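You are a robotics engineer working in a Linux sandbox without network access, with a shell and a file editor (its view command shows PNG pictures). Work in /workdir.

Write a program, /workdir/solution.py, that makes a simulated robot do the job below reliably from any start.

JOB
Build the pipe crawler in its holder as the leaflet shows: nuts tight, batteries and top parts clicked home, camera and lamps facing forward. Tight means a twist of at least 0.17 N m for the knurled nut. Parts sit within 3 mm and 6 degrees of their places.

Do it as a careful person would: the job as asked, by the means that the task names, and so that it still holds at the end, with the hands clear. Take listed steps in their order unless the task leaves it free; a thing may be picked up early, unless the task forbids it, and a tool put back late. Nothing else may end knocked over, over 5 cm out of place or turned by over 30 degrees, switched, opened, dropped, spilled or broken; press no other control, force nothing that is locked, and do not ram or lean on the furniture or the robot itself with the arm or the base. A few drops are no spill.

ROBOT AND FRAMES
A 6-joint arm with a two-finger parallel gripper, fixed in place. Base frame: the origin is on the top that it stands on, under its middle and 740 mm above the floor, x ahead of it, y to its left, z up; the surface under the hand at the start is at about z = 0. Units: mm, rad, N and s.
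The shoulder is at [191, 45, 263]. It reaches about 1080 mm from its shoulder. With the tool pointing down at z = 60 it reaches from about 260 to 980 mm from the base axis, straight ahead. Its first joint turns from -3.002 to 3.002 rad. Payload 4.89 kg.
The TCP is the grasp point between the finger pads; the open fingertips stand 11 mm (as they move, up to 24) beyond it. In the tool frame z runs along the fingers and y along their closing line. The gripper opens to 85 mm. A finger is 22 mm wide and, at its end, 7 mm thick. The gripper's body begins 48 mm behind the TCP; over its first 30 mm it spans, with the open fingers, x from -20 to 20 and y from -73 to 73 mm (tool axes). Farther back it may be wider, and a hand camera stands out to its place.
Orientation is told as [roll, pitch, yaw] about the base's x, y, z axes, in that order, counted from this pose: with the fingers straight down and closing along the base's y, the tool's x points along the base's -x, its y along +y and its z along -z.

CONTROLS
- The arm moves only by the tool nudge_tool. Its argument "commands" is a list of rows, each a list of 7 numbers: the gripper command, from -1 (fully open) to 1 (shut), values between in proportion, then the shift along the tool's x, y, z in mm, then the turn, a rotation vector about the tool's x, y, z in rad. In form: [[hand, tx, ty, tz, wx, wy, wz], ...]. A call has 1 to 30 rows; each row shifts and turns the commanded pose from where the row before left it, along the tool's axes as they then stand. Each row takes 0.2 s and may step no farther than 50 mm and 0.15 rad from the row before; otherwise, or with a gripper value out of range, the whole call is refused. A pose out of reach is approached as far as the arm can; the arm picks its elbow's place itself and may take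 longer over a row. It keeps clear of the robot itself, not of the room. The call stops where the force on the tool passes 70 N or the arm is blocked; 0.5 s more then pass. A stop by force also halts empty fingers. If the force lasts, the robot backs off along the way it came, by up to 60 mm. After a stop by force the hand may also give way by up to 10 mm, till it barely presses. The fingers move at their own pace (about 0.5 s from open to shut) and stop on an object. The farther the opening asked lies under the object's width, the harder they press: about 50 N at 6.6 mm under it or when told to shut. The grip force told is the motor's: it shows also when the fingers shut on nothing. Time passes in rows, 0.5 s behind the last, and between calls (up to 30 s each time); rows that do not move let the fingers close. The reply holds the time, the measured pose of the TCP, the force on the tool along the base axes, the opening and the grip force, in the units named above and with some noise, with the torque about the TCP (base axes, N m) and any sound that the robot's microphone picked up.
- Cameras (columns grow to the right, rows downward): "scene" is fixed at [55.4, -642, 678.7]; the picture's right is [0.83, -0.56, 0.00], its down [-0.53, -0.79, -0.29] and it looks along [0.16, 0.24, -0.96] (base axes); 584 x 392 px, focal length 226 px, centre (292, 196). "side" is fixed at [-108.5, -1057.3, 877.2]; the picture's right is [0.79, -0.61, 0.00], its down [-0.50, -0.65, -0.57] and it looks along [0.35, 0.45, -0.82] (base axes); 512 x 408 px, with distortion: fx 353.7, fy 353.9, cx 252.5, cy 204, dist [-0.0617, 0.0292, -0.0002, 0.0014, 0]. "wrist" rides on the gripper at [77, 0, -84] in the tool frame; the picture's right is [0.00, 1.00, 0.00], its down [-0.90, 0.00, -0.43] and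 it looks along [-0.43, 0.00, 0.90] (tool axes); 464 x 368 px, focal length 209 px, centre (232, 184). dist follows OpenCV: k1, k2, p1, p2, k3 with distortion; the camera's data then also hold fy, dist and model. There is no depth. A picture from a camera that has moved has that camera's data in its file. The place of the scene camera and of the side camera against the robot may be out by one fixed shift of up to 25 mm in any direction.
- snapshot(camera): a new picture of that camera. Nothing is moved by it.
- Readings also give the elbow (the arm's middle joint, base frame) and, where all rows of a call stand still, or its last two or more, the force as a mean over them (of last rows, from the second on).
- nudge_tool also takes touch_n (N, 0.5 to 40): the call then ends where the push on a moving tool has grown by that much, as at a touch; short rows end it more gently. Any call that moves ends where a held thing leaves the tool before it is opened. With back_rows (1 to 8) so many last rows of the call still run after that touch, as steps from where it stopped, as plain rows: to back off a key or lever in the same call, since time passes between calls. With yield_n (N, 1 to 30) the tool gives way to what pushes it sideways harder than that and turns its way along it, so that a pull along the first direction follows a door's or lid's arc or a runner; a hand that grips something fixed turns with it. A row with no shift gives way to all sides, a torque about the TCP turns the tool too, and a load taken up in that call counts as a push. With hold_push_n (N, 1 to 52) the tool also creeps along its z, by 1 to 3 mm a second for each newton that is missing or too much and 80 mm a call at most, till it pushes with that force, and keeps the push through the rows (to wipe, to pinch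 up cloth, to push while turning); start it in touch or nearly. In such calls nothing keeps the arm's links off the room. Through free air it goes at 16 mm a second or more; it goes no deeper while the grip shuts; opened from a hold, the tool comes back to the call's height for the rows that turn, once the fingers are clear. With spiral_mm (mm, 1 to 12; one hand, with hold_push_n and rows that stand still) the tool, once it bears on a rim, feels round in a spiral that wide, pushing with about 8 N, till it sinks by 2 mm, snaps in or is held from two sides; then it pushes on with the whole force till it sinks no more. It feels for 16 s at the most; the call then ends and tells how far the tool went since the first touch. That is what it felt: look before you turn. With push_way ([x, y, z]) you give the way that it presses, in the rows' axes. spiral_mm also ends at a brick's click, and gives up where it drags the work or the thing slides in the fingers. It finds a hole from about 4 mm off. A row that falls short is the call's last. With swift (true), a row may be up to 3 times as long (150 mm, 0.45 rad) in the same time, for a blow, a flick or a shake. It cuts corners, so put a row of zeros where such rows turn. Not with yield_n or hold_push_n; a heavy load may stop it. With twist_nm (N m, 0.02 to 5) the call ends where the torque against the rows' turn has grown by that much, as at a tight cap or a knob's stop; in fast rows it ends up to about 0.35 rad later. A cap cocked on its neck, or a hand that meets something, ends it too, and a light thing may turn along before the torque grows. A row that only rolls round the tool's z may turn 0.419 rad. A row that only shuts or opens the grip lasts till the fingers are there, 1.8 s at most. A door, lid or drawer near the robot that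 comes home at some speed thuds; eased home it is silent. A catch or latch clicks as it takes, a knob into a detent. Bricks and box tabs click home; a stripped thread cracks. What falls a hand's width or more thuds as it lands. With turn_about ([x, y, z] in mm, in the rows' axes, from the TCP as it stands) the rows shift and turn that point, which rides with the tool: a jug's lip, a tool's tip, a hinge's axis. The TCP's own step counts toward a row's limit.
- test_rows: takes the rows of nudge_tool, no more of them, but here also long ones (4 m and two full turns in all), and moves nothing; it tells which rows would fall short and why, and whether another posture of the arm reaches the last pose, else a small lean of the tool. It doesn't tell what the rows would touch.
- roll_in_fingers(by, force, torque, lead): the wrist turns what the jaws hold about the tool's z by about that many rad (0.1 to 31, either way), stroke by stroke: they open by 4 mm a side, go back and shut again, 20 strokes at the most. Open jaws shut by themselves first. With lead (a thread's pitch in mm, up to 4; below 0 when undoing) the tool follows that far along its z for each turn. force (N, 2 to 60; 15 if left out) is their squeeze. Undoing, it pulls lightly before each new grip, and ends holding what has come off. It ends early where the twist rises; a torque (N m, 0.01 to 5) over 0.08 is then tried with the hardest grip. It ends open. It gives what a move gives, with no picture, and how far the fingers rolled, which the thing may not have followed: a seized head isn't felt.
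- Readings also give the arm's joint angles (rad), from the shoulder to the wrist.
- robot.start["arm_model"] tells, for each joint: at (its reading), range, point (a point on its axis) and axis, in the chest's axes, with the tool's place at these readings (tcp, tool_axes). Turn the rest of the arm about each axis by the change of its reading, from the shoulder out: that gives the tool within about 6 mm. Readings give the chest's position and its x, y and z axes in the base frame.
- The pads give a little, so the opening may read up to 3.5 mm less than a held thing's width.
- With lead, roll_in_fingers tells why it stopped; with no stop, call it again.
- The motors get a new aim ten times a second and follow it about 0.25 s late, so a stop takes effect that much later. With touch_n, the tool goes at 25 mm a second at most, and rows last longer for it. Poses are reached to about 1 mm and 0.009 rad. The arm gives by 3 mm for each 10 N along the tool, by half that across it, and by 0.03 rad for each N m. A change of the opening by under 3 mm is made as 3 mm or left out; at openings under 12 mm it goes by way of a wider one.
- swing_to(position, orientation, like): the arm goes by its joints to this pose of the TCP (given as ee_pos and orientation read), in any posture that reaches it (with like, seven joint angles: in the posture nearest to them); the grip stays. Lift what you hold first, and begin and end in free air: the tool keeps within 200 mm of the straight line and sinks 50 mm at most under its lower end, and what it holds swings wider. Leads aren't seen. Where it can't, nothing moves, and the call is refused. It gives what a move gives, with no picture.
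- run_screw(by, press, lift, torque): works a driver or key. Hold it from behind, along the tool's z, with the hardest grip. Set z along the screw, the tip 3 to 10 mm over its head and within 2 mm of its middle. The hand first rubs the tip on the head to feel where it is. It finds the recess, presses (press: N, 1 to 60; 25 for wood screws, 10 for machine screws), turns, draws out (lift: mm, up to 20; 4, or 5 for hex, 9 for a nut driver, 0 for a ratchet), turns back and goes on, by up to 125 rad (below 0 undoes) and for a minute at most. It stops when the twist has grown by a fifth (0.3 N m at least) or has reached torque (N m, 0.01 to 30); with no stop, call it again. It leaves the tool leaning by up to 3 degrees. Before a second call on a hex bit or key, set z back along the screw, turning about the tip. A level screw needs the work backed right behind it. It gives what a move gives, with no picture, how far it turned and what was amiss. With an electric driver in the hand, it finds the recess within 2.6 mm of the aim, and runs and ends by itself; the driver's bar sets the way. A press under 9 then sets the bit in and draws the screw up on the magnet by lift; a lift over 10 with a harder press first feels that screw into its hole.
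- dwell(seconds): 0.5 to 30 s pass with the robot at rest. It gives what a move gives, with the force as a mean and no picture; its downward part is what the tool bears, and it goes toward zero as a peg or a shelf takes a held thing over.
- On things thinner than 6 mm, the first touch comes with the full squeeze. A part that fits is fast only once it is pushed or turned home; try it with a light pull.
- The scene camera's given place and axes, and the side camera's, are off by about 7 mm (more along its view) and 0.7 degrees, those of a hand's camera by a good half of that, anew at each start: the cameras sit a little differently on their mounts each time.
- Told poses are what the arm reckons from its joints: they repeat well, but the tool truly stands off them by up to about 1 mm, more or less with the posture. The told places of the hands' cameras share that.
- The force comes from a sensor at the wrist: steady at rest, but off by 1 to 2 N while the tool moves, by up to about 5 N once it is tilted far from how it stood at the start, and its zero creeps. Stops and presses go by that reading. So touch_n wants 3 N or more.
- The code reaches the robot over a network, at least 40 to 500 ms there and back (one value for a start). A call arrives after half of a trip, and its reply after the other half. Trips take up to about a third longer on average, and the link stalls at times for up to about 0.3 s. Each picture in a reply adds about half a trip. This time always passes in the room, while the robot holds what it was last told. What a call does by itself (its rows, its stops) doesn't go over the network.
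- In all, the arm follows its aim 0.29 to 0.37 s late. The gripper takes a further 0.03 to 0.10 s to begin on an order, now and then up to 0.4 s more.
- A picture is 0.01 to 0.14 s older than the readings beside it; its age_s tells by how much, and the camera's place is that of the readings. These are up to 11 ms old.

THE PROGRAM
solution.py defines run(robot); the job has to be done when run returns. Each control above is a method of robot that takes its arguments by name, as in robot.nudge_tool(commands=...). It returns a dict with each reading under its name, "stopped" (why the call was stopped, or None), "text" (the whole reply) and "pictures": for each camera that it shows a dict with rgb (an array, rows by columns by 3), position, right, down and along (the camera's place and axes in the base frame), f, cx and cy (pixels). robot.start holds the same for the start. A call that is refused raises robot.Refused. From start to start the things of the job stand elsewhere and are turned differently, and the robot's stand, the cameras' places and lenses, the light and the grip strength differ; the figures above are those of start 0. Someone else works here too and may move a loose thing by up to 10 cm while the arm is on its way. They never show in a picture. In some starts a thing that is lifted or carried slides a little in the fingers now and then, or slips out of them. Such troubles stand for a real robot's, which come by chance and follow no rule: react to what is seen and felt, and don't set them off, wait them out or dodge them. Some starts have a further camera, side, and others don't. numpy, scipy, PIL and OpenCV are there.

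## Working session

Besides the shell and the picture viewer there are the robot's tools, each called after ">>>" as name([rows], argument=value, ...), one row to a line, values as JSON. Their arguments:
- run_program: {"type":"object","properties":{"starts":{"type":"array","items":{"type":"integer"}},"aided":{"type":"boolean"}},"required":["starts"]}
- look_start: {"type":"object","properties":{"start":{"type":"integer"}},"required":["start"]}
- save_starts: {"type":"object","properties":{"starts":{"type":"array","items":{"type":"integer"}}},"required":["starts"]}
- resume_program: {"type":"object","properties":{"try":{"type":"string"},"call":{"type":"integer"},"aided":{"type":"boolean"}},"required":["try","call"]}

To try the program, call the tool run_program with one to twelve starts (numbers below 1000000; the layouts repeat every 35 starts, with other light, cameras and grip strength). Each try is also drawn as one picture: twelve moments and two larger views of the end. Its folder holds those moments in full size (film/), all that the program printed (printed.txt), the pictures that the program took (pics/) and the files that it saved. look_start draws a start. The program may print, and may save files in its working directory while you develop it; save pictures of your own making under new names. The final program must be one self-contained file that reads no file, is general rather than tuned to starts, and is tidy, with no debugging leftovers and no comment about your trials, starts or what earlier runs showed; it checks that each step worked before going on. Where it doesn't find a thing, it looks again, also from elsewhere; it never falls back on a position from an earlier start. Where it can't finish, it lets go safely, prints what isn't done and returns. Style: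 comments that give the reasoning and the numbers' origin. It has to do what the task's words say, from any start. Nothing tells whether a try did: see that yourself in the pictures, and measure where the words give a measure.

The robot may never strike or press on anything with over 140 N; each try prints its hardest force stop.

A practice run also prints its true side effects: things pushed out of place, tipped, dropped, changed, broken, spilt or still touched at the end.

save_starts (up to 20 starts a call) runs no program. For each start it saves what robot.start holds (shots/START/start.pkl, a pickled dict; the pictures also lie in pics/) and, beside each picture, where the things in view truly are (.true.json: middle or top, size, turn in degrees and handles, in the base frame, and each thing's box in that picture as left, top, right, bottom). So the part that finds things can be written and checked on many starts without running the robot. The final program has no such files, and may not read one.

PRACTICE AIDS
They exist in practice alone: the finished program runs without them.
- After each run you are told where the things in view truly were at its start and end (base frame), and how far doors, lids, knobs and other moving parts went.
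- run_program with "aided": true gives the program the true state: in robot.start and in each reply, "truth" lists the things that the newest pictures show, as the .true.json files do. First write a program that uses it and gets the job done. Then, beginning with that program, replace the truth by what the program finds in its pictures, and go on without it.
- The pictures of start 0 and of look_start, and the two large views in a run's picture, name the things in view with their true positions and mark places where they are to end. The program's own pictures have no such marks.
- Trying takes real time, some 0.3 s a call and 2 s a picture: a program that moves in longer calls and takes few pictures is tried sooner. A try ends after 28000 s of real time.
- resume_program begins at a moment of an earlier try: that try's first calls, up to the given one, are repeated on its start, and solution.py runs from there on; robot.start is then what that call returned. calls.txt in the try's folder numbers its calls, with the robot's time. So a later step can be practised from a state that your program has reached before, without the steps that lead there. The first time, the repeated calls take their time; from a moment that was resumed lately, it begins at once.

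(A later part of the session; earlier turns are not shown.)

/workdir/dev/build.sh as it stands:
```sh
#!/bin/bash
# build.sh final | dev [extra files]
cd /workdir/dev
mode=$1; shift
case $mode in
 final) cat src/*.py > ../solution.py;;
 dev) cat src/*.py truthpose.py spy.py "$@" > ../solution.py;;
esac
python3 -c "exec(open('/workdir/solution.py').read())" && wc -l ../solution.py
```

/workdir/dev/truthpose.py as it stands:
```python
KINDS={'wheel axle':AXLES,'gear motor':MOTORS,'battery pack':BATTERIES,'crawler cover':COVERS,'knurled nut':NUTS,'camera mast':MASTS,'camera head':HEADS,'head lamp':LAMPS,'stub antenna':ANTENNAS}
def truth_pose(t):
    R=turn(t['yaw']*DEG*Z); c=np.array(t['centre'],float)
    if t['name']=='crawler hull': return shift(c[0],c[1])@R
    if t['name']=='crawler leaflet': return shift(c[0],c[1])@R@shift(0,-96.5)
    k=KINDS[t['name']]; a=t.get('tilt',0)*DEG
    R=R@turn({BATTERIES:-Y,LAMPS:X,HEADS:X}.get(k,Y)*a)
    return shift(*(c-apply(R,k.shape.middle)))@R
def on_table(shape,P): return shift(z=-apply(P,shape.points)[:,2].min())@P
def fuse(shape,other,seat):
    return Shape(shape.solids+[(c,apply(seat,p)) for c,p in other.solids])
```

```bash
cd /workdir/dev; cat src/40_find.py
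```

```text
# ------------------------------------------------------------------------------- finding things

# A pixel's tone is the logarithm of its brightness, of red over green and of green over blue, each
# taken against the bench in the same picture: that cancels the light and the camera's colour cast.
# The ranges hold some 95 % of each material's pixels in sample pictures of the kit.
TONES = np.array([[1 / 3, 1, 0], [1 / 3, -1, 1], [1 / 3, 0, -1]], np.float32)
PALETTE = {BLACK: ((-9, -0.9), (-0.12, 0.16), (-0.32, 0.4)),
           METAL: ((-0.9, 9), (-0.1, 0.06), (-0.22, -0.02)),
           YELLOW: ((-0.95, 9), (0.05, 0.3), (0.33, 9)),
           ORANGE: ((-9, 9), (0.4, 0.72), (0.22, 0.9)),
           RED: ((-9, 9), (0.62, 9), (-0.25, 0.12)),
           GREEN: ((-1.5, 0), (-0.5, -0.2), (-0.14, 0.12)),
           BLUE: ((-9, -0.25), (-0.7, -0.12), (-9, -0.42)),
           PRINT: ((0, 9), (-0.35, -0.08), (-0.48, -0.22)),
           PAPER: ((-0.3, 9), (-0.09, 0.02), (-0.16, -0.06)),
           BENCH: ((-0.65, 0.35), (-0.035, 0.045), (-0.03, 0.04))}
BEIGE = np.array([0.075, 0.15])     # the bench's own two ratios; a colour cast shifts them by up to 0.07


class ColourView(View):
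    """A view that knows how well each pixel agrees with each colour, from 0 to 1."""

    def __init__(self, picture, work, error=np.eye(4), robot=(), things=()):
        super().__init__(picture, error, robot)
        self.layers = {}
        tones = np.log(cv2.GaussianBlur(self.rgb, (0, 0), 0.6) + 12) @ TONES    # 12 damps the grain in the dark
        tones -= self.bench_tone(tones, work, things)
        tones[..., 2] += 0.065 * np.clip(tones[..., 0], -0.8, 0.4)              # shade is a little yellower
        self.colours = np.zeros((len(PALETTE), *tones.shape[:2]), np.float32)
        for colour, ranges in PALETTE.items():
            low, high = np.array(ranges, np.float32).T
            blur = np.float32((0.2, 0.03, 0.03) if colour in (BENCH, PAPER) else (0.2, 0.07, 0.07))
            self.colours[colour] = np.exp(-(((tones - np.clip(tones, low, high)) / blur) ** 2).sum(-1))
        self.colours[:BENCH] *= 1 - self.colours[BENCH]
        self.colours[PAPER] = np.delete(self.colours, (METAL, BENCH), 0).max(0)  # with the kit printed on it
        self.strange = 1 - cv2.dilate(self.colours[BENCH], np.ones((5, 5)))      # colours bleed by 2 pixels

    def pixel_grid(self, step):
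        return np.mgrid[:self.size[1]:step, :self.size[0]:step][::-1].transpose(1, 2, 0)

    def bench_tone(self, tones, work, things):
        """The commonest beige among the pixels that may show the table round the work."""
        pixels, tones = self.pixel_grid(5).reshape(-1, 2), tones[::5, ::5].reshape(-1, 3)
        rays = self.rays(pixels)
        spots = self.eye - rays * self.eye[2] / np.minimum(rays[:, 2:], -0.01)
        weights = (np.exp(-((spots - work) ** 2).sum(1) / 400 ** 2 - ((tones[:, 1:] - BEIGE) ** 2).sum(1) / 0.1 ** 2)
                   * np.isinf(self.nearest(pixels, things)) * ramp(tones[:, 0], 3.7, 4.3) + 1e-12)
        counts, *bins = np.histogram2d(*tones[:, 1:].T, 60, np.c_[BEIGE - 0.15, BEIGE + 0.15], weights=weights)
        peak = np.unravel_index(cv2.GaussianBlur(counts, (0, 0), 3).argmax(), counts.shape)
        weights *= np.exp(-((tones[:, 1:] - (bins[0][peak[0]], bins[1][peak[1]])) ** 2).sum(1) / 0.03 ** 2) + 1e-12
        return np.average(tones, axis=0, weights=weights).astype(np.float32)

    def known(self, things):
        """The depth and colour of the robot and these things, at every second pixel."""
        grid = self.pixel_grid(2)
        depth, colour = np.full(grid.shape[:2], np.inf, np.float32), np.full(grid.shape[:2], -1)
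        for thing in [*self.robot, *things]:
            key = thing.shape, thing.pose.tobytes()
            if key not in self.layers:
                rays = self.rays(grid.reshape(-1, 2))
                near = np.flatnonzero(self.passes(rays, thing))
                layer = np.full((len(rays), 2), 1e6, np.float32)
                layer[near] = np.transpose(thing.hit(self.eye, rays[near]))
                layer[np.isinf(layer[:, 0])] = 1e6
                # One cell more all round takes in the blurred rim.
                layer = layer.reshape(grid.shape)
                layer = np.where(layer < 1e6, layer, cv2.erode(layer, np.ones((3, 3))))
                covered = np.nonzero(layer[..., 0] < 1e6)
                self.layers[key] = covered, *layer[covered].T
            covered, depths, colours = self.layers[key]
            colour[covered] = np.where(depths < depth[covered], colours, colour[covered])
            depth[covered] = np.minimum(depths, depth[covered])
        return depth, colour

    def tell(self, points, colours, known):
        """How well each point shows its colour, how strange it looks, and whether the picture can tell.

        It can't where a known thing hides the point, or lies behind it and may look the same.
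        """
        pixels = self.project(points)
        column, row = np.moveaxis(np.clip(pixels + 0.5, 0, self.size - 1).astype(int), -1, 0)
        depth, behind = self.depth(points), known[1][row // 2, column // 2]
        telling = (self.frames(pixels) & (depth > 20) & (depth < known[0][row // 2, column // 2])
                   & (behind != colours) & (behind != PAPER) & ((behind != METAL) | (colours != BLACK)))
        strange = self.strange[row, column] * (behind < 0)
        return self.colours[colours, row, column] * telling, strange * telling, telling

    def samples(self, thing, count=400):
        """Points all over the thing as it shows from here and in a ring round it, with its colours."""
        ahead = thing.middle - self.eye
        plane = frame(thing.pose[:3, np.abs(ahead @ thing.pose[:3, :3] / np.ptp(thing.shape.points, axis=0)).argmin()],
                      ahead, self.eye)
        corners = apply(inverse(plane) @ thing.pose, thing.shape.points)
        corners = corners[:, :2] / np.maximum(corners[:, 2:], 0.3 * np.linalg.norm(ahead))
        low, high = corners.min(0), corners.max(0)
        cell = np.sqrt((high - low).prod() / count)
        ring = round(np.sqrt(count) / 10)
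        grid = np.meshgrid(*[np.arange(a - (ring - 0.5) * cell, b + ring * cell, cell) for a, b in zip(low, high)], 1)
        rays = np.concatenate(grid, axis=-1) @ plane[:3, :3].T
        layer = np.transpose(thing.hit(self.eye, rays.reshape(-1, 3))).reshape(*rays.shape[:2], 2)
        inside = np.isfinite(layer[..., 0])
        layer = np.where(inside[..., None], layer, 1e6).astype(np.float32)
        for _ in range(ring):
            layer = np.where(layer < 1e6, layer, cv2.erode(layer, np.ones((3, 3))))
        used = layer[..., 0] < 1e6
        return self.eye + rays[used] * layer[used][:, :1], layer[used][:, 1].astype(int), inside[used]


Match = collections.namedtuple("Match", "score pose")
NO_MATCH, NO_SHIFT = Match(0.0, None), np.zeros((1, 3))
# A thing that is there scores 0.55 to 0.9, a look-alike under 0.5 as a rule, bare bench under 0.2.
ABSENT, FAINT, LIKELY, CERTAIN = 0.08, 0.35, 0.52, 0.68
SCATTER = 0.04      # by how much one reading of the pictures has to beat a likelier one
UNUSUAL = 0.03      # what a reading loses for an unlikely side up; three views tell a nut's sides apart by 0.06


def best_of(matches):
    return max(matches, key=lambda match: match.score, default=NO_MATCH)


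def ranked(matches, least):
    return sorted((match for match in matches if match.score > least), key=lambda match: -match.score)


def shifts_within(span, step, rising=False):
    """A level disc of shifts, or a ball."""
    steps = np.arange(-round(span / step), round(span / step) + 1) * step
    shifts = np.array(list(itertools.product(steps, steps, steps if rising else [0])))
    return shifts[np.linalg.norm(shifts, axis=1) < span + step / 2]


class Search:
    """Looks for shapes in some views, among the things that are already known."""

    def __init__(self, views, others, on_bench=True):
        self.views, self.others, self.on_bench = views, others, on_bench
        self.known = {view: view.known(others) for view in views}

    def likeness(self, thing, views, shifts=NO_SHIFT, count=400):
        """For each shift of the thing: how well its colours fill its outline, less how far they spill over.

        A rim that is neither bench nor a known thing counts as half a spill: that rules out the floor.
        The tenth of a view that the sums start from drags a mostly hidden thing down.
        """
        filled, seen, spilt, seen_round = np.array([[0], [0.1], [0.05], [0.1]]) * np.ones(len(shifts))
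        for view in views:
            points, colours, inside = view.samples(thing, count)
            agrees, strange, telling = view.tell(points + shifts[:, None], colours, self.known[view])
            filled += agrees[:, inside].mean(1)
            seen += telling[:, inside].mean(1)
            spilt += np.maximum(agrees, strange * self.on_bench / 2)[:, ~inside].mean(1)
            seen_round += telling[:, ~inside].mean(1)
        return filled / seen - spilt / seen_round

    def shown(self, thing, view, shifts=NO_SHIFT):
        """The share of the thing on which the view can tell."""
        points, colours, inside = view.samples(thing)
        return view.tell(points + shifts[:, None], colours, self.known[view])[2][:, inside].mean()

    def seeds(self, shape, around, reach, count, heights):
        """The points within reach of a place at which a patch of the shape's colour and size stands out most."""
        steps = np.arange(-reach - 3 * shape.radius, reach + 3 * shape.radius, shape.radius / 8)
        peaks = []
        for height in heights:
            points = np.concatenate(np.meshgrid(around[0] + steps, around[1] + steps, height), axis=-1)
            sums = np.zeros((*points.shape[:2], 2), np.float32)
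            for view in self.views:
                agrees, _, telling = np.max([view.tell(points, colour, self.known[view])
                                             for colour in shape.main_colours], axis=0)
                sums += np.dstack([agrees, telling]) * (300 / np.linalg.norm(points - view.eye, axis=-1))[..., None] ** 4
            narrow, wide = [cv2.GaussianBlur(sums, (0, 0), width) for width in (3, 8)]
            patch = narrow[..., 0] / (narrow[..., 1] + wide[..., 1] / 5 + 1e-3) - wide[..., 0] / (wide[..., 1] + 1e-3)
            tops = ((patch == cv2.dilate(patch, np.ones((9, 9)))) & (patch > 0.04)
                    & (np.linalg.norm(points[..., :2] - around[:2], axis=-1) < reach))
            peaks += zip(patch[tops], points[tops])
        seeds = []
        for _, point in sorted(peaks, key=lambda peak: -peak[0]):
            if len(seeds) < count and all(np.linalg.norm(point - seed) > shape.radius for seed in seeds):
                seeds.append(point)
        return seeds

    def fits_in(self, thing):
        return not any(thing.overlaps(other) for other in self.others if isinstance(other, Part))

    def bears(self, thing):
        """Whether the table or a known thing holds it up, to within the 5 mm that a fit may be out."""
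        lowest = apply(thing.pose, thing.shape.points)[:, 2].min()
        skin = apply(thing.pose, lattice(box(*zip(thing.shape.low, thing.shape.high)), 6))
        return lowest > -5 and (lowest < 5 or any(other.clearance(skin).min() < 5 for other in self.others))

    def best(self, shape, poses, span, step, slack=ON_TABLE, doubt=lambda pose: 0):
        """The Match that explains the views best, among these poses shifted by up to span."""
        if not self.views:
            return NO_MATCH
        coarse, fine = [shifts_within(*sizes, slack is ANYHOW) for sizes in ((span, step), (0.7 * step, step / 3))]
        first = Thing(shape, poses[0])
        away = {view: np.linalg.norm(first.middle - view.eye) for view in self.views}
        merit = {view: self.shown(first, view, coarse) / away[view] for view in self.views}
        views = [view for view in sorted(merit, key=merit.get)[-3:] if merit[view] >= max(merit.values()) / 2]
        for shifts in (coarse, fine):
            scores = [self.likeness(Thing(shape, pose), views, shifts) - doubt(pose) for pose in poses]
            rough = ranked((Match(row.max(), shift(*shifts[row.argmax()]) @ pose)
                            for row, pose in zip(scores, poses)), -np.inf)
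            poses = [match.pose for match in rough[:50]]
        reach = max(3, *[step / 2 * view.focal / away[view] for view in views])
        found, tried = [], []
        for score, pose in rough:
            if len(tried) < 12 and score > max(0.1, rough[0].score - 0.15) and all(
                    angle_between(pose, other) > 0.6 for other in tried):
                tried.append(pose)
                thing = Thing(shape, pose)
                share = fit(thing, views, slack, others=self.others, reaches=np.geomspace(reach, 1.5, 5))
                likeness = self.likeness(thing, views, count=1600)[0]
                if self.fits_in(thing) and (slack is not ANYHOW or self.bears(thing)):
                    found.append(Match((2 * likeness + share) / 3 - doubt(pose), thing.pose))
        return best_of(found)

    def upright(self, shape, around, reach, count):
        """Matches of a long thing that stands on the table and looks the same from both ends."""
        turns = [turn(yaw * DEG * Z) for yaw in range(0, 180, 9)]
        return [self.best(shape, [shift(*seed[:2]) @ turned for turned in turns], shape.radius / 2, shape.radius / 10)
                for seed in self.seeds(shape, around, reach, count, [1.2 * shape.middle[2]])]

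    def at(self, kind, place):
        """The best Match of a part that rests on the table about this place, likeliest on its usual face."""
        poses = [shift(*place[:2]) @ turn(yaw * Z) @ kind.resting(up) for up in kind.ups for yaw in kind.yaws(up)]
        return self.best(kind.shape, poses, 0.8 * kind.shape.radius, kind.shape.radius / 6,
                         doubt=lambda pose: UNUSUAL * (pose[2, :3] @ kind.ups[0] < 0.9))

    def near(self, kind, around, reach, count):
        """Matches of a part on the table, at the likeliest places within reach of a point."""
        height = 1.3 * apply(kind.resting(kind.ups[0]), kind.shape.middle)[2]
        return [self.at(kind, seed) for seed in self.seeds(kind.shape, around, reach, count, [height])]

    def anyhow(self, kind, around, reach):
        """The best Match of a part that may lean or lie on something. It takes views from several sides."""
        shape, centred = kind.shape, shift(*-kind.shape.middle)
        match = best_of(self.best(shape, shift(*seed) @ kind.attitudes @ centred, 0.6 * shape.radius, shape.radius / 5, ANYHOW)
                        for seed in self.seeds(shape, around, reach, 3, range(15, 130, 15)))
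        if match.pose is not None:
            # A half turn leaves most outlines nearly as they are. What fell upright seldom ends on its head.
            flips = [match.pose @ inverse(centred) @ turn(np.pi * axis) @ centred for axis in (0 * X, X, Y, Z)]
            match = self.best(shape, flips, 8, 2, ANYHOW, doubt=lambda pose: UNUSUAL * (pose[2, 2] < -0.5))
        return match if match.pose is None else match._replace(pose=kind.plainest(match.pose))
```

```bash
cd /workdir/dev; ./build.sh dev; rm -f log.txt ../log.txt; df -h /workdir | tail -1; (nohup sh -c 'python3 tplan.py "range(35)" 5 > /tmp/a5.txt; python3 tplan.py "range(35)" 6 > /tmp/a6.txt' >/dev/null 2>&1 &)
```

```text
1974 ../solution.py
/dev/vda        252G  3.4G   78G   5% /
```

>>> run_program(starts=[327,328,329,330,331,332,333,334,335,336,337,338], aided=true)

```text
start 327: the program ran to its end; ended at 1270 s after 385 calls; force stops 0; side effects: none; picture: runs/024_start327/film.png
truly, at the start (base frame, mm): wheel axle middle [498.0, -308.0, 33.0], turned 42.0 degrees; wheel axle middle [312.0, -1.0, 33.0], turned -70.0 degrees; gear motor middle [644.0, -112.0, 19.0], turned 159.0 degrees; crawler cover middle [848.0, -204.0, 18.0], turned 116.0 degrees; battery pack middle [612.0, -381.0, 12.0], turned -32.0 degrees; knurled nut middle [756.0, -679.0, 8.0], turned 31.0 degrees; battery pack middle [459.0, -146.0, 12.0], turned 69.0 degrees; knurled nut middle [830.0, -407.0, 8.0], turned -65.0 degrees; camera mast middle [905.0, -531.0, 12.0], turned -26.0 degrees; camera head middle [598.0, -599.0, 16.0], turned -30.0 degrees; head lamp middle [710.0, -444.0, 10.0], turned 146.0 degrees; head lamp middle [996.0, -483.0, 10.0], turned -62.0 degrees; stub antenna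 middle [748.0, -387.0, 8.0], turned 94.0 degrees
truly, at the end (base frame, mm): wheel axle middle [573.0, -192.0, 38.0], turned 135.0 degrees; wheel axle middle [686.0, -304.0, 38.0], turned -44.0 degrees; gear motor middle [629.0, -248.0, 46.0], turned -44.0 degrees; crawler cover middle [629.0, -247.0, 61.0], turned -45.0 degrees; battery pack middle [655.0, -274.0, 46.0], turned 135.0 degrees; knurled nut middle [672.0, -290.0, 78.0], turned 68.0 degrees; battery pack middle [603.0, -222.0, 46.0], turned 135.0 degrees; knurled nut middle [586.0, -206.0, 78.0], turned -63.0 degrees; camera mast middle [629.0, -247.0, 95.0], turned -45.0 degrees; camera head middle [631.0, -249.0, 131.0], turned -45.0 degrees; head lamp middle [686.0, -326.0, 85.0], turned -45.0 degrees; head lamp middle [709.0, -303.0, 85.0], turned -45.0 degrees; stub antenna middle [562.0, -181.0, 99.0], turned -45.0 degrees; crawler hull middle [629.0, -248.0, 52.0], turned -45.0 degrees; crawler leaflet middle [687.0, 134.0, 133.0], turned -46.0 degrees
the crawler is built
cpu 107 pics 89

start 328: the program ran to its end; ended at 1261 s after 345 calls; force stops 0; side effects: none; picture: runs/024_start328/film.png
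truly, at the start (base frame, mm): wheel axle middle [614.0, -384.0, 33.0], turned -47.0 degrees; wheel axle middle [547.0, -242.0, 33.0], turned 76.0 degrees; gear motor middle [381.0, -58.0, 19.0], turned -36.0 degrees; crawler cover middle [936.0, -130.0, 18.0], turned 17.0 degrees; battery pack middle [399.0, -341.0, 12.0], turned 52.0 degrees; knurled nut middle [927.0, -229.0, 8.0], turned -120.0 degrees; battery pack middle [326.0, -350.0, 12.0], turned -165.0 degrees; knurled nut middle [912.0, -350.0, 8.0], turned -52.0 degrees; camera mast middle [840.0, 61.0, 12.0], turned -125.0 degrees; camera head middle [611.0, 17.0, 16.0], turned 53.0 degrees; head lamp middle [659.0, -274.0, 10.0], turned 55.0 degrees; head lamp middle [756.0, -273.0, 10.0], turned -20.0 degrees; stub antenna middle [774.0, -158.0, 8.0], turned -50.0 degrees; crawler hull middle [620.0, -130.0, 52.0], turned 0.0 degrees; crawler leaflet middle [517.0, 184.0, 133.0], turned 3.0 degrees
truly, at the end (base frame, mm): wheel axle middle [698.0, -130.0, 38.0], turned 0.0 degrees; wheel axle middle [540.0, -131.0, 38.0], turned -180.0 degrees; gear motor middle [619.0, -131.0, 46.0], turned -180.0 degrees; crawler cover middle [620.0, -131.0, 61.0], turned 0.0 degrees; battery pack middle [582.0, -131.0, 46.0], turned 0.0 degrees; knurled nut middle [559.0, -131.0, 78.0], turned -117.0 degrees; battery pack middle [656.0, -130.0, 46.0], turned 0.0 degrees; knurled nut middle [679.0, -130.0, 78.0], turned -45.0 degrees; camera mast middle [620.0, -131.0, 95.0], turned -90.0 degrees; camera head middle [623.0, -131.0, 131.0], turned 1.0 degrees; head lamp middle [716.0, -115.0, 85.0], turned 0.0 degrees; head lamp middle [716.0, -147.0, 85.0], turned 0.0 degrees; stub antenna middle [526.0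, -131.0, 99.0], turned 0.0 degrees; crawler hull middle [619.0, -130.0, 52.0], turned 0.0 degrees; crawler leaflet middle [517.0, 184.0, 133.0], turned 3.0 degrees
the crawler is built
cpu 105 pics 83

start 329: the program ran to its end; ended at 1481 s after 390 calls; force stops 0; side effects: none; picture: runs/024_start329/film.png
truly, at the start (base frame, mm): wheel axle middle [611.0, -109.0, 33.0], turned 51.0 degrees; wheel axle middle [324.0, 30.0, 33.0], turned -15.0 degrees; gear motor middle [272.0, -104.0, 19.0], turned -161.0 degrees; crawler cover middle [784.0, -373.0, 18.0], turned 122.0 degrees; battery pack middle [437.0, -228.0, 12.0], turned 60.0 degrees; knurled nut middle [636.0, -397.0, 8.0], turned -45.0 degrees; battery pack middle [397.0, -155.0, 12.0], turned 172.0 degrees; knurled nut middle [704.0, -451.0, 8.0], turned -17.0 degrees; camera mast middle [490.0, -597.0, 12.0], turned 125.0 degrees; camera head middle [439.0, -354.0, 16.0], turned -138.0 degrees; head lamp middle [743.0, -186.0, 10.0], turned -62.0 degrees; head lamp middle [611.0, -562.0, 10.0], turned -156.0 degrees; stub antenna middle [481.0, -447.0, 8.0], turned 130.0 degrees; crawler leaflet middle [690.0, 62.0, 133.0], turned -47.0 degrees; crawler hull middle [559.0, -247.0, 52.0], turned -45.0 degrees
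truly, at the end (base frame, mm): wheel axle middle [503.0, -192.0, 38.0], turned -45.0 degrees; wheel axle middle [616.0, -303.0, 38.0], turned -44.0 degrees; gear motor middle [559.0, -247.0, 46.0], turned -45.0 degrees; crawler cover middle [559.0, -247.0, 61.0], turned -44.0 degrees; battery pack middle [533.0, -221.0, 46.0], turned -44.0 degrees; knurled nut middle [517.0, -205.0, 78.0], turned -60.0 degrees; battery pack middle [586.0, -273.0, 46.0], turned 135.0 degrees; knurled nut middle [602.0, -290.0, 78.0], turned -23.0 degrees; camera mast middle [559.0, -247.0, 95.0], turned -44.0 degrees; camera head middle [561.0, -248.0, 131.0], turned -44.0 degrees; head lamp middle [617.0, -325.0, 85.0], turned -44.0 degrees; head lamp middle [639.0, -302.0, 85.0], turned -44.0 degrees; stub antenna middle [492.0, -181.0, 99.0], turned -43.0 degrees; crawler hull middle [559.0, -247.0, 52.0], turned -45.0 degrees; crawler leaflet middle [690.0, 62.0, 133.0], turned -47.0 degrees
wheel axle: the fingers missed it
the crawler is built
cpu 110 pics 93

start 330: the program ran to its end; ended at 1386 s after 416 calls; force stops 0; side effects: none; picture: runs/024_start330/film.png
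truly, at the start (base frame, mm): wheel axle middle [319.0, -260.0, 33.0], turned -110.0 degrees; wheel axle middle [308.0, -6.0, 33.0], turned 110.0 degrees; gear motor middle [407.0, -66.0, 19.0], turned 88.0 degrees; crawler cover middle [785.0, -328.0, 18.0], turned 136.0 degrees; battery pack middle [449.0, -281.0, 12.0], turned 146.0 degrees; knurled nut middle [597.0, -514.0, 8.0], turned -56.0 degrees; battery pack middle [541.0, -106.0, 12.0], turned 86.0 degrees; knurled nut middle [590.0, -144.0, 8.0], turned -30.0 degrees; camera mast middle [720.0, -558.0, 12.0], turned 108.0 degrees; camera head middle [512.0, -462.0, 16.0], turned -81.0 degrees; head lamp middle [685.0, -510.0, 10.0], turned -164.0 degrees; head lamp middle [814.0, -562.0, 10.0], turned 115.0 degrees; stub antenna middle [693.0, -431.0, 8.0], turned 112.0 degrees; crawler leaflet middle [634.0, 91.0, 133.0], turned -39.0 degrees; crawler hull middle [559.0, -247.0, 52.0], turned -45.0 degrees
truly, at the end (base frame, mm): wheel axle middle [502.0, -193.0, 38.0], turned -44.0 degrees; wheel axle middle [617.0, -302.0, 38.0], turned 135.0 degrees; gear motor middle [559.0, -248.0, 46.0], turned 135.0 degrees; crawler cover middle [559.0, -247.0, 61.0], turned -45.0 degrees; battery pack middle [533.0, -221.0, 46.0], turned -45.0 degrees; knurled nut middle [602.0, -290.0, 78.0], turned -52.0 degrees; battery pack middle [586.0, -273.0, 46.0], turned -45.0 degrees; knurled nut middle [517.0, -205.0, 78.0], turned -48.0 degrees; camera mast middle [559.0, -247.0, 95.0], turned -45.0 degrees; camera head middle [561.0, -249.0, 131.0], turned -45.0 degrees; head lamp middle [616.0, -327.0, 85.0], turned -45.0 degrees; head lamp middle [638.0, -304.0, 85.0], turned -45.0 degrees; stub antenna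 middle [493.0, -181.0, 99.0], turned -135.0 degrees; crawler hull middle [559.0, -247.0, 52.0], turned -45.0 degrees; crawler leaflet middle [634.0, 91.0, 133.0], turned -39.0 degrees
wheel axle: it slipped from the grip
battery pack: it slipped from the grip
the crawler is built
cpu 104 pics 99

start 331: the program ran to its end; ended at 1335 s after 381 calls; force stops 0; side effects: none; picture: runs/024_start331/film.png
truly, at the start (base frame, mm): wheel axle middle [467.0, -338.0, 33.0], turned 2.0 degrees; wheel axle middle [416.0, -95.0, 33.0], turned 38.0 degrees; gear motor middle [337.0, 12.0, 19.0], turned -143.0 degrees; crawler cover middle [875.0, -377.0, 18.0], turned -44.0 degrees; battery pack middle [631.0, -423.0, 12.0], turned 135.0 degrees; knurled nut middle [500.0, -144.0, 8.0], turned -170.0 degrees; battery pack middle [668.0, -158.0, 12.0], turned -29.0 degrees; knurled nut middle [818.0, -711.0, 8.0], turned 166.0 degrees; camera mast middle [813.0, -439.0, 12.0], turned 99.0 degrees; camera head middle [530.0, -583.0, 16.0], turned -108.0 degrees; head lamp middle [719.0, -267.0, 10.0], turned 81.0 degrees; head lamp middle [557.0, -512.0, 10.0], turned -56.0 degrees; stub antenna middle [766.0, -397.0, 8.0], turned -145.0 degrees
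truly, at the end (base frame, mm): wheel axle middle [537.0, -228.0, 38.0], turned -44.0 degrees; wheel axle middle [650.0, -338.0, 38.0], turned -44.0 degrees; gear motor middle [593.0, -283.0, 46.0], turned -45.0 degrees; crawler cover middle [593.0, -283.0, 61.0], turned -45.0 degrees; battery pack middle [620.0, -308.0, 46.0], turned 136.0 degrees; knurled nut middle [551.0, -240.0, 78.0], turned 159.0 degrees; battery pack middle [567.0, -257.0, 46.0], turned -44.0 degrees; knurled nut middle [636.0, -325.0, 78.0], turned 127.0 degrees; camera mast middle [593.0, -283.0, 95.0], turned -44.0 degrees; camera head middle [595.0, -285.0, 131.0], turned -45.0 degrees; head lamp middle [650.0, -362.0, 85.0], turned -44.0 degrees; head lamp middle [673.0, -339.0, 85.0], turned -44.0 degrees; stub antenna middle [526.0, -217.0, 99.0], turned -45.0 degrees; crawler hull middle [594.0, -283.0, 52.0], turned -45.0 degrees; crawler leaflet middle [714.0, 15.0, 133.0], turned -44.0 degrees
the crawler is built
cpu 138 pics 99

start 332: the program ran to its end; ended at 1530 s after 449 calls; force stops 0; side effects: none; picture: runs/024_start332/film.png
truly, at the start (base frame, mm): wheel axle middle [1001.0, -156.0, 33.0], turned -65.0 degrees; wheel axle middle [764.0, -172.0, 33.0], turned 52.0 degrees; gear motor middle [805.0, -319.0, 18.0], turned -16.0 degrees; crawler cover middle [103.0, -311.0, 17.0], turned -171.0 degrees; battery pack middle [664.0, -145.0, 12.0], turned -146.0 degrees; knurled nut middle [492.0, -440.0, 7.0], turned 136.0 degrees; battery pack middle [637.0, -38.0, 12.0], turned -90.0 degrees; knurled nut middle [522.0, -74.0, 7.0], turned -131.0 degrees; camera mast middle [337.0, -124.0, 12.0], turned 37.0 degrees; camera head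 middle [410.0, -347.0, 16.0], turned -148.0 degrees; head lamp middle [385.0, -273.0, 10.0], turned -172.0 degrees; head lamp middle [415.0, -137.0, 10.0], turned -43.0 degrees; stub antenna middle [307.0, -273.0, 8.0], turned -61.0 degrees; crawler hull middle [530.0, -220.0, 52.0], turned -180.0 degrees; crawler leaflet middle [807.0, -487.0, 133.0], turned 175.0 degrees
truly, at the end (base frame, mm): wheel axle middle [450.0, -219.0, 38.0], turned 0.0 degrees; wheel axle middle [610.0, -218.0, 38.0], turned 0.0 degrees; gear motor middle [530.0, -219.0, 45.0], turned 0.0 degrees; crawler cover middle [530.0, -220.0, 61.0], turned -180.0 degrees; battery pack middle [567.0, -219.0, 45.0], turned -179.0 degrees; knurled nut middle [470.0, -219.0, 78.0], turned -101.0 degrees; battery pack middle [493.0, -219.0, 46.0], turned 0.0 degrees; knurled nut middle [590.0, -219.0, 78.0], turned -31.0 degrees; camera mast middle [530.0, -220.0, 95.0], turned 1.0 degrees; camera head middle [526.0, -220.0, 132.0], turned -179.0 degrees; head lamp middle [434.0, -236.0, 85.0], turned -180.0 degrees; head lamp middle [434.0, -204.0, 85.0], turned -180.0 degrees; stub antenna middle [624.0, -220.0, 99.0], turned 0.0 degrees; crawler hull middle [530.0, -219.0, 52.0], turned -180.0 degrees; crawler leaflet middle [807.0, -487.0, 133.0], turned 175.0 degrees
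battery pack: it slipped from the grip
camera mast: something is in the way over its seat
the camera head may have shifted in its seat
the crawler is built
cpu 130 pics 102

start 333: the program ran to its end; ended at 1340 s after 365 calls; force stops 0; side effects: none; picture: runs/024_start333/film.png
truly, at the start (base frame, mm): wheel axle middle [348.0, -452.0, 33.0], turned -35.0 degrees; wheel axle middle [286.0, -161.0, 33.0], turned 122.0 degrees; gear motor middle [410.0, -67.0, 19.0], turned 44.0 degrees; crawler cover middle [864.0, -329.0, 18.0], turned -20.0 degrees; battery pack middle [473.0, -193.0, 12.0], turned -75.0 degrees; knurled nut middle [808.0, -557.0, 8.0], turned -53.0 degrees; battery pack middle [634.0, -250.0, 12.0], turned -102.0 degrees; knurled nut middle [544.0, -462.0, 8.0], turned 143.0 degrees; camera mast middle [650.0, -527.0, 12.0], turned -46.0 degrees; camera head middle [451.0, -511.0, 16.0], turned -64.0 degrees; head lamp middle [752.0, -467.0, 10.0], turned -159.0 degrees; head lamp middle [766.0, -694.0, 10.0], turned -94.0 degrees; stub antenna middle [622.0, -671.0, 8.0], turned -125.0 degrees; crawler hull middle [523.0, -354.0, 52.0], turned -45.0 degrees
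truly, at the end (base frame, mm): wheel axle middle [468.0, -298.0, 38.0], turned -44.0 degrees; wheel axle middle [581.0, -408.0, 38.0], turned 136.0 degrees; gear motor middle [525.0, -353.0, 46.0], turned -45.0 degrees; crawler cover middle [525.0, -353.0, 61.0], turned -45.0 degrees; battery pack middle [498.0, -327.0, 46.0], turned -45.0 degrees; knurled nut middle [567.0, -396.0, 78.0], turned -127.0 degrees; battery pack middle [550.0, -380.0, 46.0], turned -45.0 degrees; knurled nut middle [482.0, -311.0, 78.0], turned 107.0 degrees; camera mast middle [525.0, -353.0, 95.0], turned 135.0 degrees; camera head middle [526.0, -355.0, 131.0], turned -45.0 degrees; head lamp middle [581.0, -432.0, 85.0], turned -45.0 degrees; head lamp middle [604.0, -410.0, 85.0], turned -45.0 degrees; stub antenna middle [458.0, -286.0, 99.0], turned -45.0 degrees; crawler hull middle [524.0, -354.0, 52.0], turned -45.0 degrees; crawler leaflet middle [644.0, -43.0, 133.0], turned -43.0 degrees
the crawler is built
cpu 87 pics 83

start 334: the program ran to its end; ended at 1302 s after 397 calls; force stops 0; side effects: none; picture: runs/024_start334/film.png
truly, at the start (base frame, mm): wheel axle middle [452.0, -430.0, 33.0], turned 3.0 degrees; wheel axle middle [331.0, -121.0, 33.0], turned 62.0 degrees; gear motor middle [507.0, 6.0, 19.0], turned 169.0 degrees; crawler cover middle [826.0, -381.0, 18.0], turned -49.0 degrees; battery pack middle [393.0, 77.0, 12.0], turned 121.0 degrees; knurled nut middle [395.0, -251.0, 8.0], turned -109.0 degrees; battery pack middle [452.0, -92.0, 12.0], turned 93.0 degrees; knurled nut middle [700.0, -474.0, 8.0], turned -124.0 degrees; camera mast middle [917.0, -302.0, 12.0], turned -96.0 degrees; camera head middle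 [529.0, -615.0, 16.0], turned 62.0 degrees; head lamp middle [632.0, -471.0, 10.0], turned 112.0 degrees; head lamp middle [659.0, -361.0, 10.0], turned 57.0 degrees; stub antenna middle [778.0, -568.0, 8.0], turned 30.0 degrees
truly, at the end (base frame, mm): wheel axle middle [503.0, -191.0, 38.0], turned -45.0 degrees; wheel axle middle [615.0, -303.0, 38.0], turned 135.0 degrees; gear motor middle [559.0, -247.0, 46.0], turned -45.0 degrees; crawler cover middle [558.0, -247.0, 61.0], turned -45.0 degrees; battery pack middle [585.0, -274.0, 46.0], turned -45.0 degrees; knurled nut middle [517.0, -205.0, 78.0], turned -92.0 degrees; battery pack middle [533.0, -221.0, 46.0], turned 135.0 degrees; knurled nut middle [602.0, -290.0, 78.0], turned -143.0 degrees; camera mast middle [558.0, -247.0, 95.0], turned -135.0 degrees; camera head middle [561.0, -249.0, 131.0], turned -45.0 degrees; head lamp middle [637.0, -304.0, 85.0], turned -45.0 degrees; head lamp middle [615.0, -327.0, 85.0], turned -46.0 degrees; stub antenna middle [492.0, -180.0, 99.0], turned 135.0 degrees; crawler hull middle [559.0, -248.0, 52.0], turned -45.0 degrees; crawler leaflet middle [645.0, 109.0, 133.0], turned -46.0 degrees
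wheel axle: it slipped from the grip
battery pack: it slipped from the grip
battery pack: it slipped from the grip
the crawler is built
cpu 106 pics 100

start 335: the program ran to its end; ended at 1335 s after 392 calls; force stops 0; side effects: none; picture: runs/024_start335/film.png
truly, at the start (base frame, mm): wheel axle middle [521.0, -206.0, 33.0], turned -84.0 degrees; wheel axle middle [298.0, -213.0, 33.0], turned 52.0 degrees; gear motor middle [397.0, -327.0, 19.0], turned 74.0 degrees; crawler cover middle [829.0, -561.0, 18.0], turned -33.0 degrees; battery pack middle [431.0, -432.0, 12.0], turned 10.0 degrees; knurled nut middle [658.0, -626.0, 8.0], turned -95.0 degrees; battery pack middle [432.0, -155.0, 12.0], turned -154.0 degrees; knurled nut middle [543.0, -517.0, 8.0], turned 78.0 degrees; camera mast middle [851.0, -396.0, 12.0], turned -54.0 degrees; camera head middle [689.0, -744.0, 16.0], turned 83.0 degrees; head lamp middle [688.0, -305.0, 10.0], turned -162.0 degrees; head lamp middle [671.0, -428.0, 10.0], turned 50.0 degrees; stub antenna middle [549.0, -610.0, 8.0], turned 34.0 degrees; crawler hull middle [523.0, -353.0, 52.0], turned -45.0 degrees
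truly, at the end (base frame, mm): wheel axle middle [466.0, -298.0, 38.0], turned -44.0 degrees; wheel axle middle [580.0, -408.0, 38.0], turned 135.0 degrees; gear motor middle [523.0, -352.0, 46.0], turned -45.0 degrees; crawler cover middle [524.0, -352.0, 61.0], turned -45.0 degrees; battery pack middle [497.0, -327.0, 46.0], turned -45.0 degrees; knurled nut middle [566.0, -395.0, 78.0], turned -112.0 degrees; battery pack middle [549.0, -379.0, 46.0], turned -45.0 degrees; knurled nut middle [481.0, -310.0, 78.0], turned 55.0 degrees; camera mast middle [524.0, -352.0, 95.0], turned -135.0 degrees; camera head middle [526.0, -354.0, 131.0], turned -45.0 degrees; head lamp middle [603.0, -409.0, 85.0], turned -45.0 degrees; head lamp middle [581.0, -432.0, 85.0], turned -45.0 degrees; stub antenna middle [457.0, -286.0, 99.0], turned -45.0 degrees; crawler hull middle [523.0, -353.0, 52.0], turned -45.0 degrees; crawler leaflet middle [603.0, 5.0, 133.0], turned -40.0 degrees
solution.py:795: RuntimeWarning: Mean of empty slice.
  spilt += np.maximum(agrees, strange * self.on_bench / 2)[:, ~inside].mean(1)
  ret = um.true_divide(
solution.py:796: RuntimeWarning: Mean of empty slice.
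  seen_round += telling[:, ~inside].mean(1)
knurled nut: the fingers missed it
the crawler is built
cpu 99 pics 95

start 336: the program ran to its end; ended at 1662 s after 487 calls; force stops 0; side effects: none; picture: runs/024_start336/film.png
truly, at the start (base frame, mm): wheel axle middle [444.0, -357.0, 33.0], turned 18.0 degrees; wheel axle middle [611.0, -122.0, 33.0], turned 49.0 degrees; gear motor middle [374.0, -87.0, 19.0], turned 152.0 degrees; crawler cover middle [839.0, -184.0, 18.0], turned -154.0 degrees; battery pack middle [387.0, -239.0, 12.0], turned 174.0 degrees; knurled nut middle [319.0, -326.0, 8.0], turned -130.0 degrees; battery pack middle [361.0, 24.0, 12.0], turned 31.0 degrees; knurled nut middle [672.0, -200.0, 8.0], turned -166.0 degrees; camera mast middle [705.0, -425.0, 12.0], turned -138.0 degrees; camera head middle [616.0, -472.0, 16.0], turned -115.0 degrees; head lamp middle [799.0, -516.0, 10.0], turned 178.0 degrees; head lamp middle [555.0, -554.0, 10.0], turned -155.0 degrees; stub antenna middle [784.0, -675.0, 8.0], turned -64.0 degrees; crawler leaflet middle [665.0, 95.0, 133.0], turned -43.0 degrees; crawler hull middle [559.0, -247.0, 52.0], turned -45.0 degrees
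truly, at the end (base frame, mm): wheel axle middle [615.0, -303.0, 38.0], turned -44.0 degrees; wheel axle middle [503.0, -191.0, 38.0], turned -44.0 degrees; gear motor middle [559.0, -247.0, 46.0], turned -44.0 degrees; crawler cover middle [560.0, -247.0, 61.0], turned -45.0 degrees; battery pack middle [533.0, -222.0, 46.0], turned -44.0 degrees; knurled nut middle [602.0, -290.0, 78.0], turned -117.0 degrees; battery pack middle [585.0, -274.0, 46.0], turned -44.0 degrees; knurled nut middle [516.0, -206.0, 78.0], turned 177.0 degrees; camera mast middle [560.0, -247.0, 95.0], turned 45.0 degrees; camera head middle [561.0, -249.0, 132.0], turned -44.0 degrees; head lamp middle [639.0, -303.0, 85.0], turned -44.0 degrees; head lamp middle [617.0, -326.0, 85.0], turned -44.0 degrees; stub antenna middle [493.0, -181.0, 99.0], turned -45.0 degrees; crawler hull middle [559.0, -248.0, 52.0], turned -45.0 degrees; crawler leaflet middle [665.0, 95.0, 133.0], turned -43.0 degrees
battery pack: it slipped from the grip
battery pack: it slipped from the grip
battery pack: it slipped from the grip
camera mast: it slipped from the grip
camera head: it slipped from the grip
the crawler is built
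cpu 164 pics 123

start 337: the program ran to its end; ended at 1418 s after 416 calls; force stops 0; side effects: none; picture: runs/024_start337/film.png
truly, at the start (base frame, mm): wheel axle middle [429.0, -60.0, 33.0], turned -138.0 degrees; wheel axle middle [329.0, 113.0, 33.0], turned -31.0 degrees; gear motor middle [355.0, -167.0, 19.0], turned -121.0 degrees; crawler cover middle [919.0, -210.0, 18.0], turned 48.0 degrees; battery pack middle [581.0, -109.0, 12.0], turned 48.0 degrees; knurled nut middle [436.0, -296.0, 8.0], turned 100.0 degrees; battery pack middle [455.0, 30.0, 12.0], turned 66.0 degrees; knurled nut middle [501.0, -267.0, 8.0], turned 124.0 degrees; camera mast middle [632.0, -677.0, 12.0], turned -175.0 degrees; camera head middle [563.0, -365.0, 16.0], turned -169.0 degrees; head lamp middle [829.0, -425.0, 10.0], turned 48.0 degrees; head lamp middle [832.0, -504.0, 10.0], turned 160.0 degrees; stub antenna middle [920.0, -501.0, 8.0], turned 38.0 degrees; crawler leaflet middle [740.0, 62.0, 133.0], turned -48.0 degrees; sanding block middle [467.0, 410.0, 15.0], turned -33.0 degrees
truly, at the end (base frame, mm): wheel axle middle [573.0, -191.0, 38.0], turned 136.0 degrees; wheel axle middle [686.0, -301.0, 38.0], turned -44.0 degrees; gear motor middle [629.0, -246.0, 46.0], turned -45.0 degrees; crawler cover middle [629.0, -245.0, 61.0], turned -45.0 degrees; battery pack middle [603.0, -220.0, 46.0], turned -45.0 degrees; knurled nut middle [672.0, -289.0, 78.0], turned 109.0 degrees; battery pack middle [656.0, -273.0, 46.0], turned 135.0 degrees; knurled nut middle [587.0, -204.0, 78.0], turned 118.0 degrees; camera mast middle [629.0, -245.0, 95.0], turned -46.0 degrees; camera head middle [631.0, -247.0, 131.0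], turned -45.0 degrees; head lamp middle [685.0, -325.0, 85.0], turned -44.0 degrees; head lamp middle [708.0, -302.0, 85.0], turned -45.0 degrees; stub antenna middle [563.0, -179.0, 99.0], turned -46.0 degrees; crawler hull middle [629.0, -246.0, 52.0], turned -45.0 degrees; crawler leaflet middle [740.0, 62.0, 133.0], turned -48.0 degrees
cover: something is in the way
the crawler is built
cpu 103 pics 98

start 338: the program ran to its end; ended at 1251 s after 377 calls; force stops 0; side effects: none; picture: runs/024_start338/film.png
truly, at the start (base frame, mm): wheel axle middle [734.0, -363.0, 33.0], turned 55.0 degrees; wheel axle middle [619.0, -47.0, 33.0], turned 10.0 degrees; gear motor middle [431.0, -416.0, 19.0], turned 103.0 degrees; crawler cover middle [291.0, -514.0, 18.0], turned -72.0 degrees; battery pack middle [668.0, -265.0, 12.0], turned -163.0 degrees; knurled nut middle [589.0, -199.0, 8.0], turned -43.0 degrees; battery pack middle [743.0, -173.0, 12.0], turned 94.0 degrees; knurled nut middle [420.0, -160.0, 8.0], turned -119.0 degrees; camera mast middle [208.0, -202.0, 12.0], turned 168.0 degrees; camera head middle [290.0, -309.0, 16.0], turned 25.0 degrees; head lamp middle [210.0, -332.0, 10.0], turned -136.0 degrees; head lamp middle [30.0, -334.0, 10.0], turned 164.0 degrees; stub antenna middle [354.0, -176.0, 8.0], turned 65.0 degrees; crawler hull middle [480.0, -270.0, 52.0], turned 180.0 degrees
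truly, at the end (base frame, mm): wheel axle middle [560.0, -269.0, 38.0], turned 0.0 degrees; wheel axle middle [402.0, -269.0, 38.0], turned 0.0 degrees; gear motor middle [481.0, -270.0, 46.0], turned 0.0 degrees; crawler cover middle [480.0, -270.0, 62.0], turned 179.0 degrees; battery pack middle [517.0, -270.0, 46.0], turned 179.0 degrees; knurled nut middle [540.0, -270.0, 79.0], turned 59.0 degrees; battery pack middle [443.0, -270.0, 46.0], turned -180.0 degrees; knurled nut middle [420.0, -270.0, 79.0], turned 10.0 degrees; camera mast middle [480.0, -270.0, 95.0], turned 0.0 degrees; camera head middle [477.0, -270.0, 131.0], turned 179.0 degrees; head lamp middle [384.0, -253.0, 85.0], turned 179.0 degrees; head lamp middle [383.0, -285.0, 85.0], turned 180.0 degrees; stub antenna middle [574.0, -271.0, 99.0], turned -1.0 degrees; crawler hull middle [480.0, -270.0, 52.0], turned 180.0 degrees; crawler leaflet middle [719.0, -563.0, 133.0], turned -179.0 degrees
wheel axle: the fingers missed it
the crawler is built
cpu 112 pics 91
```

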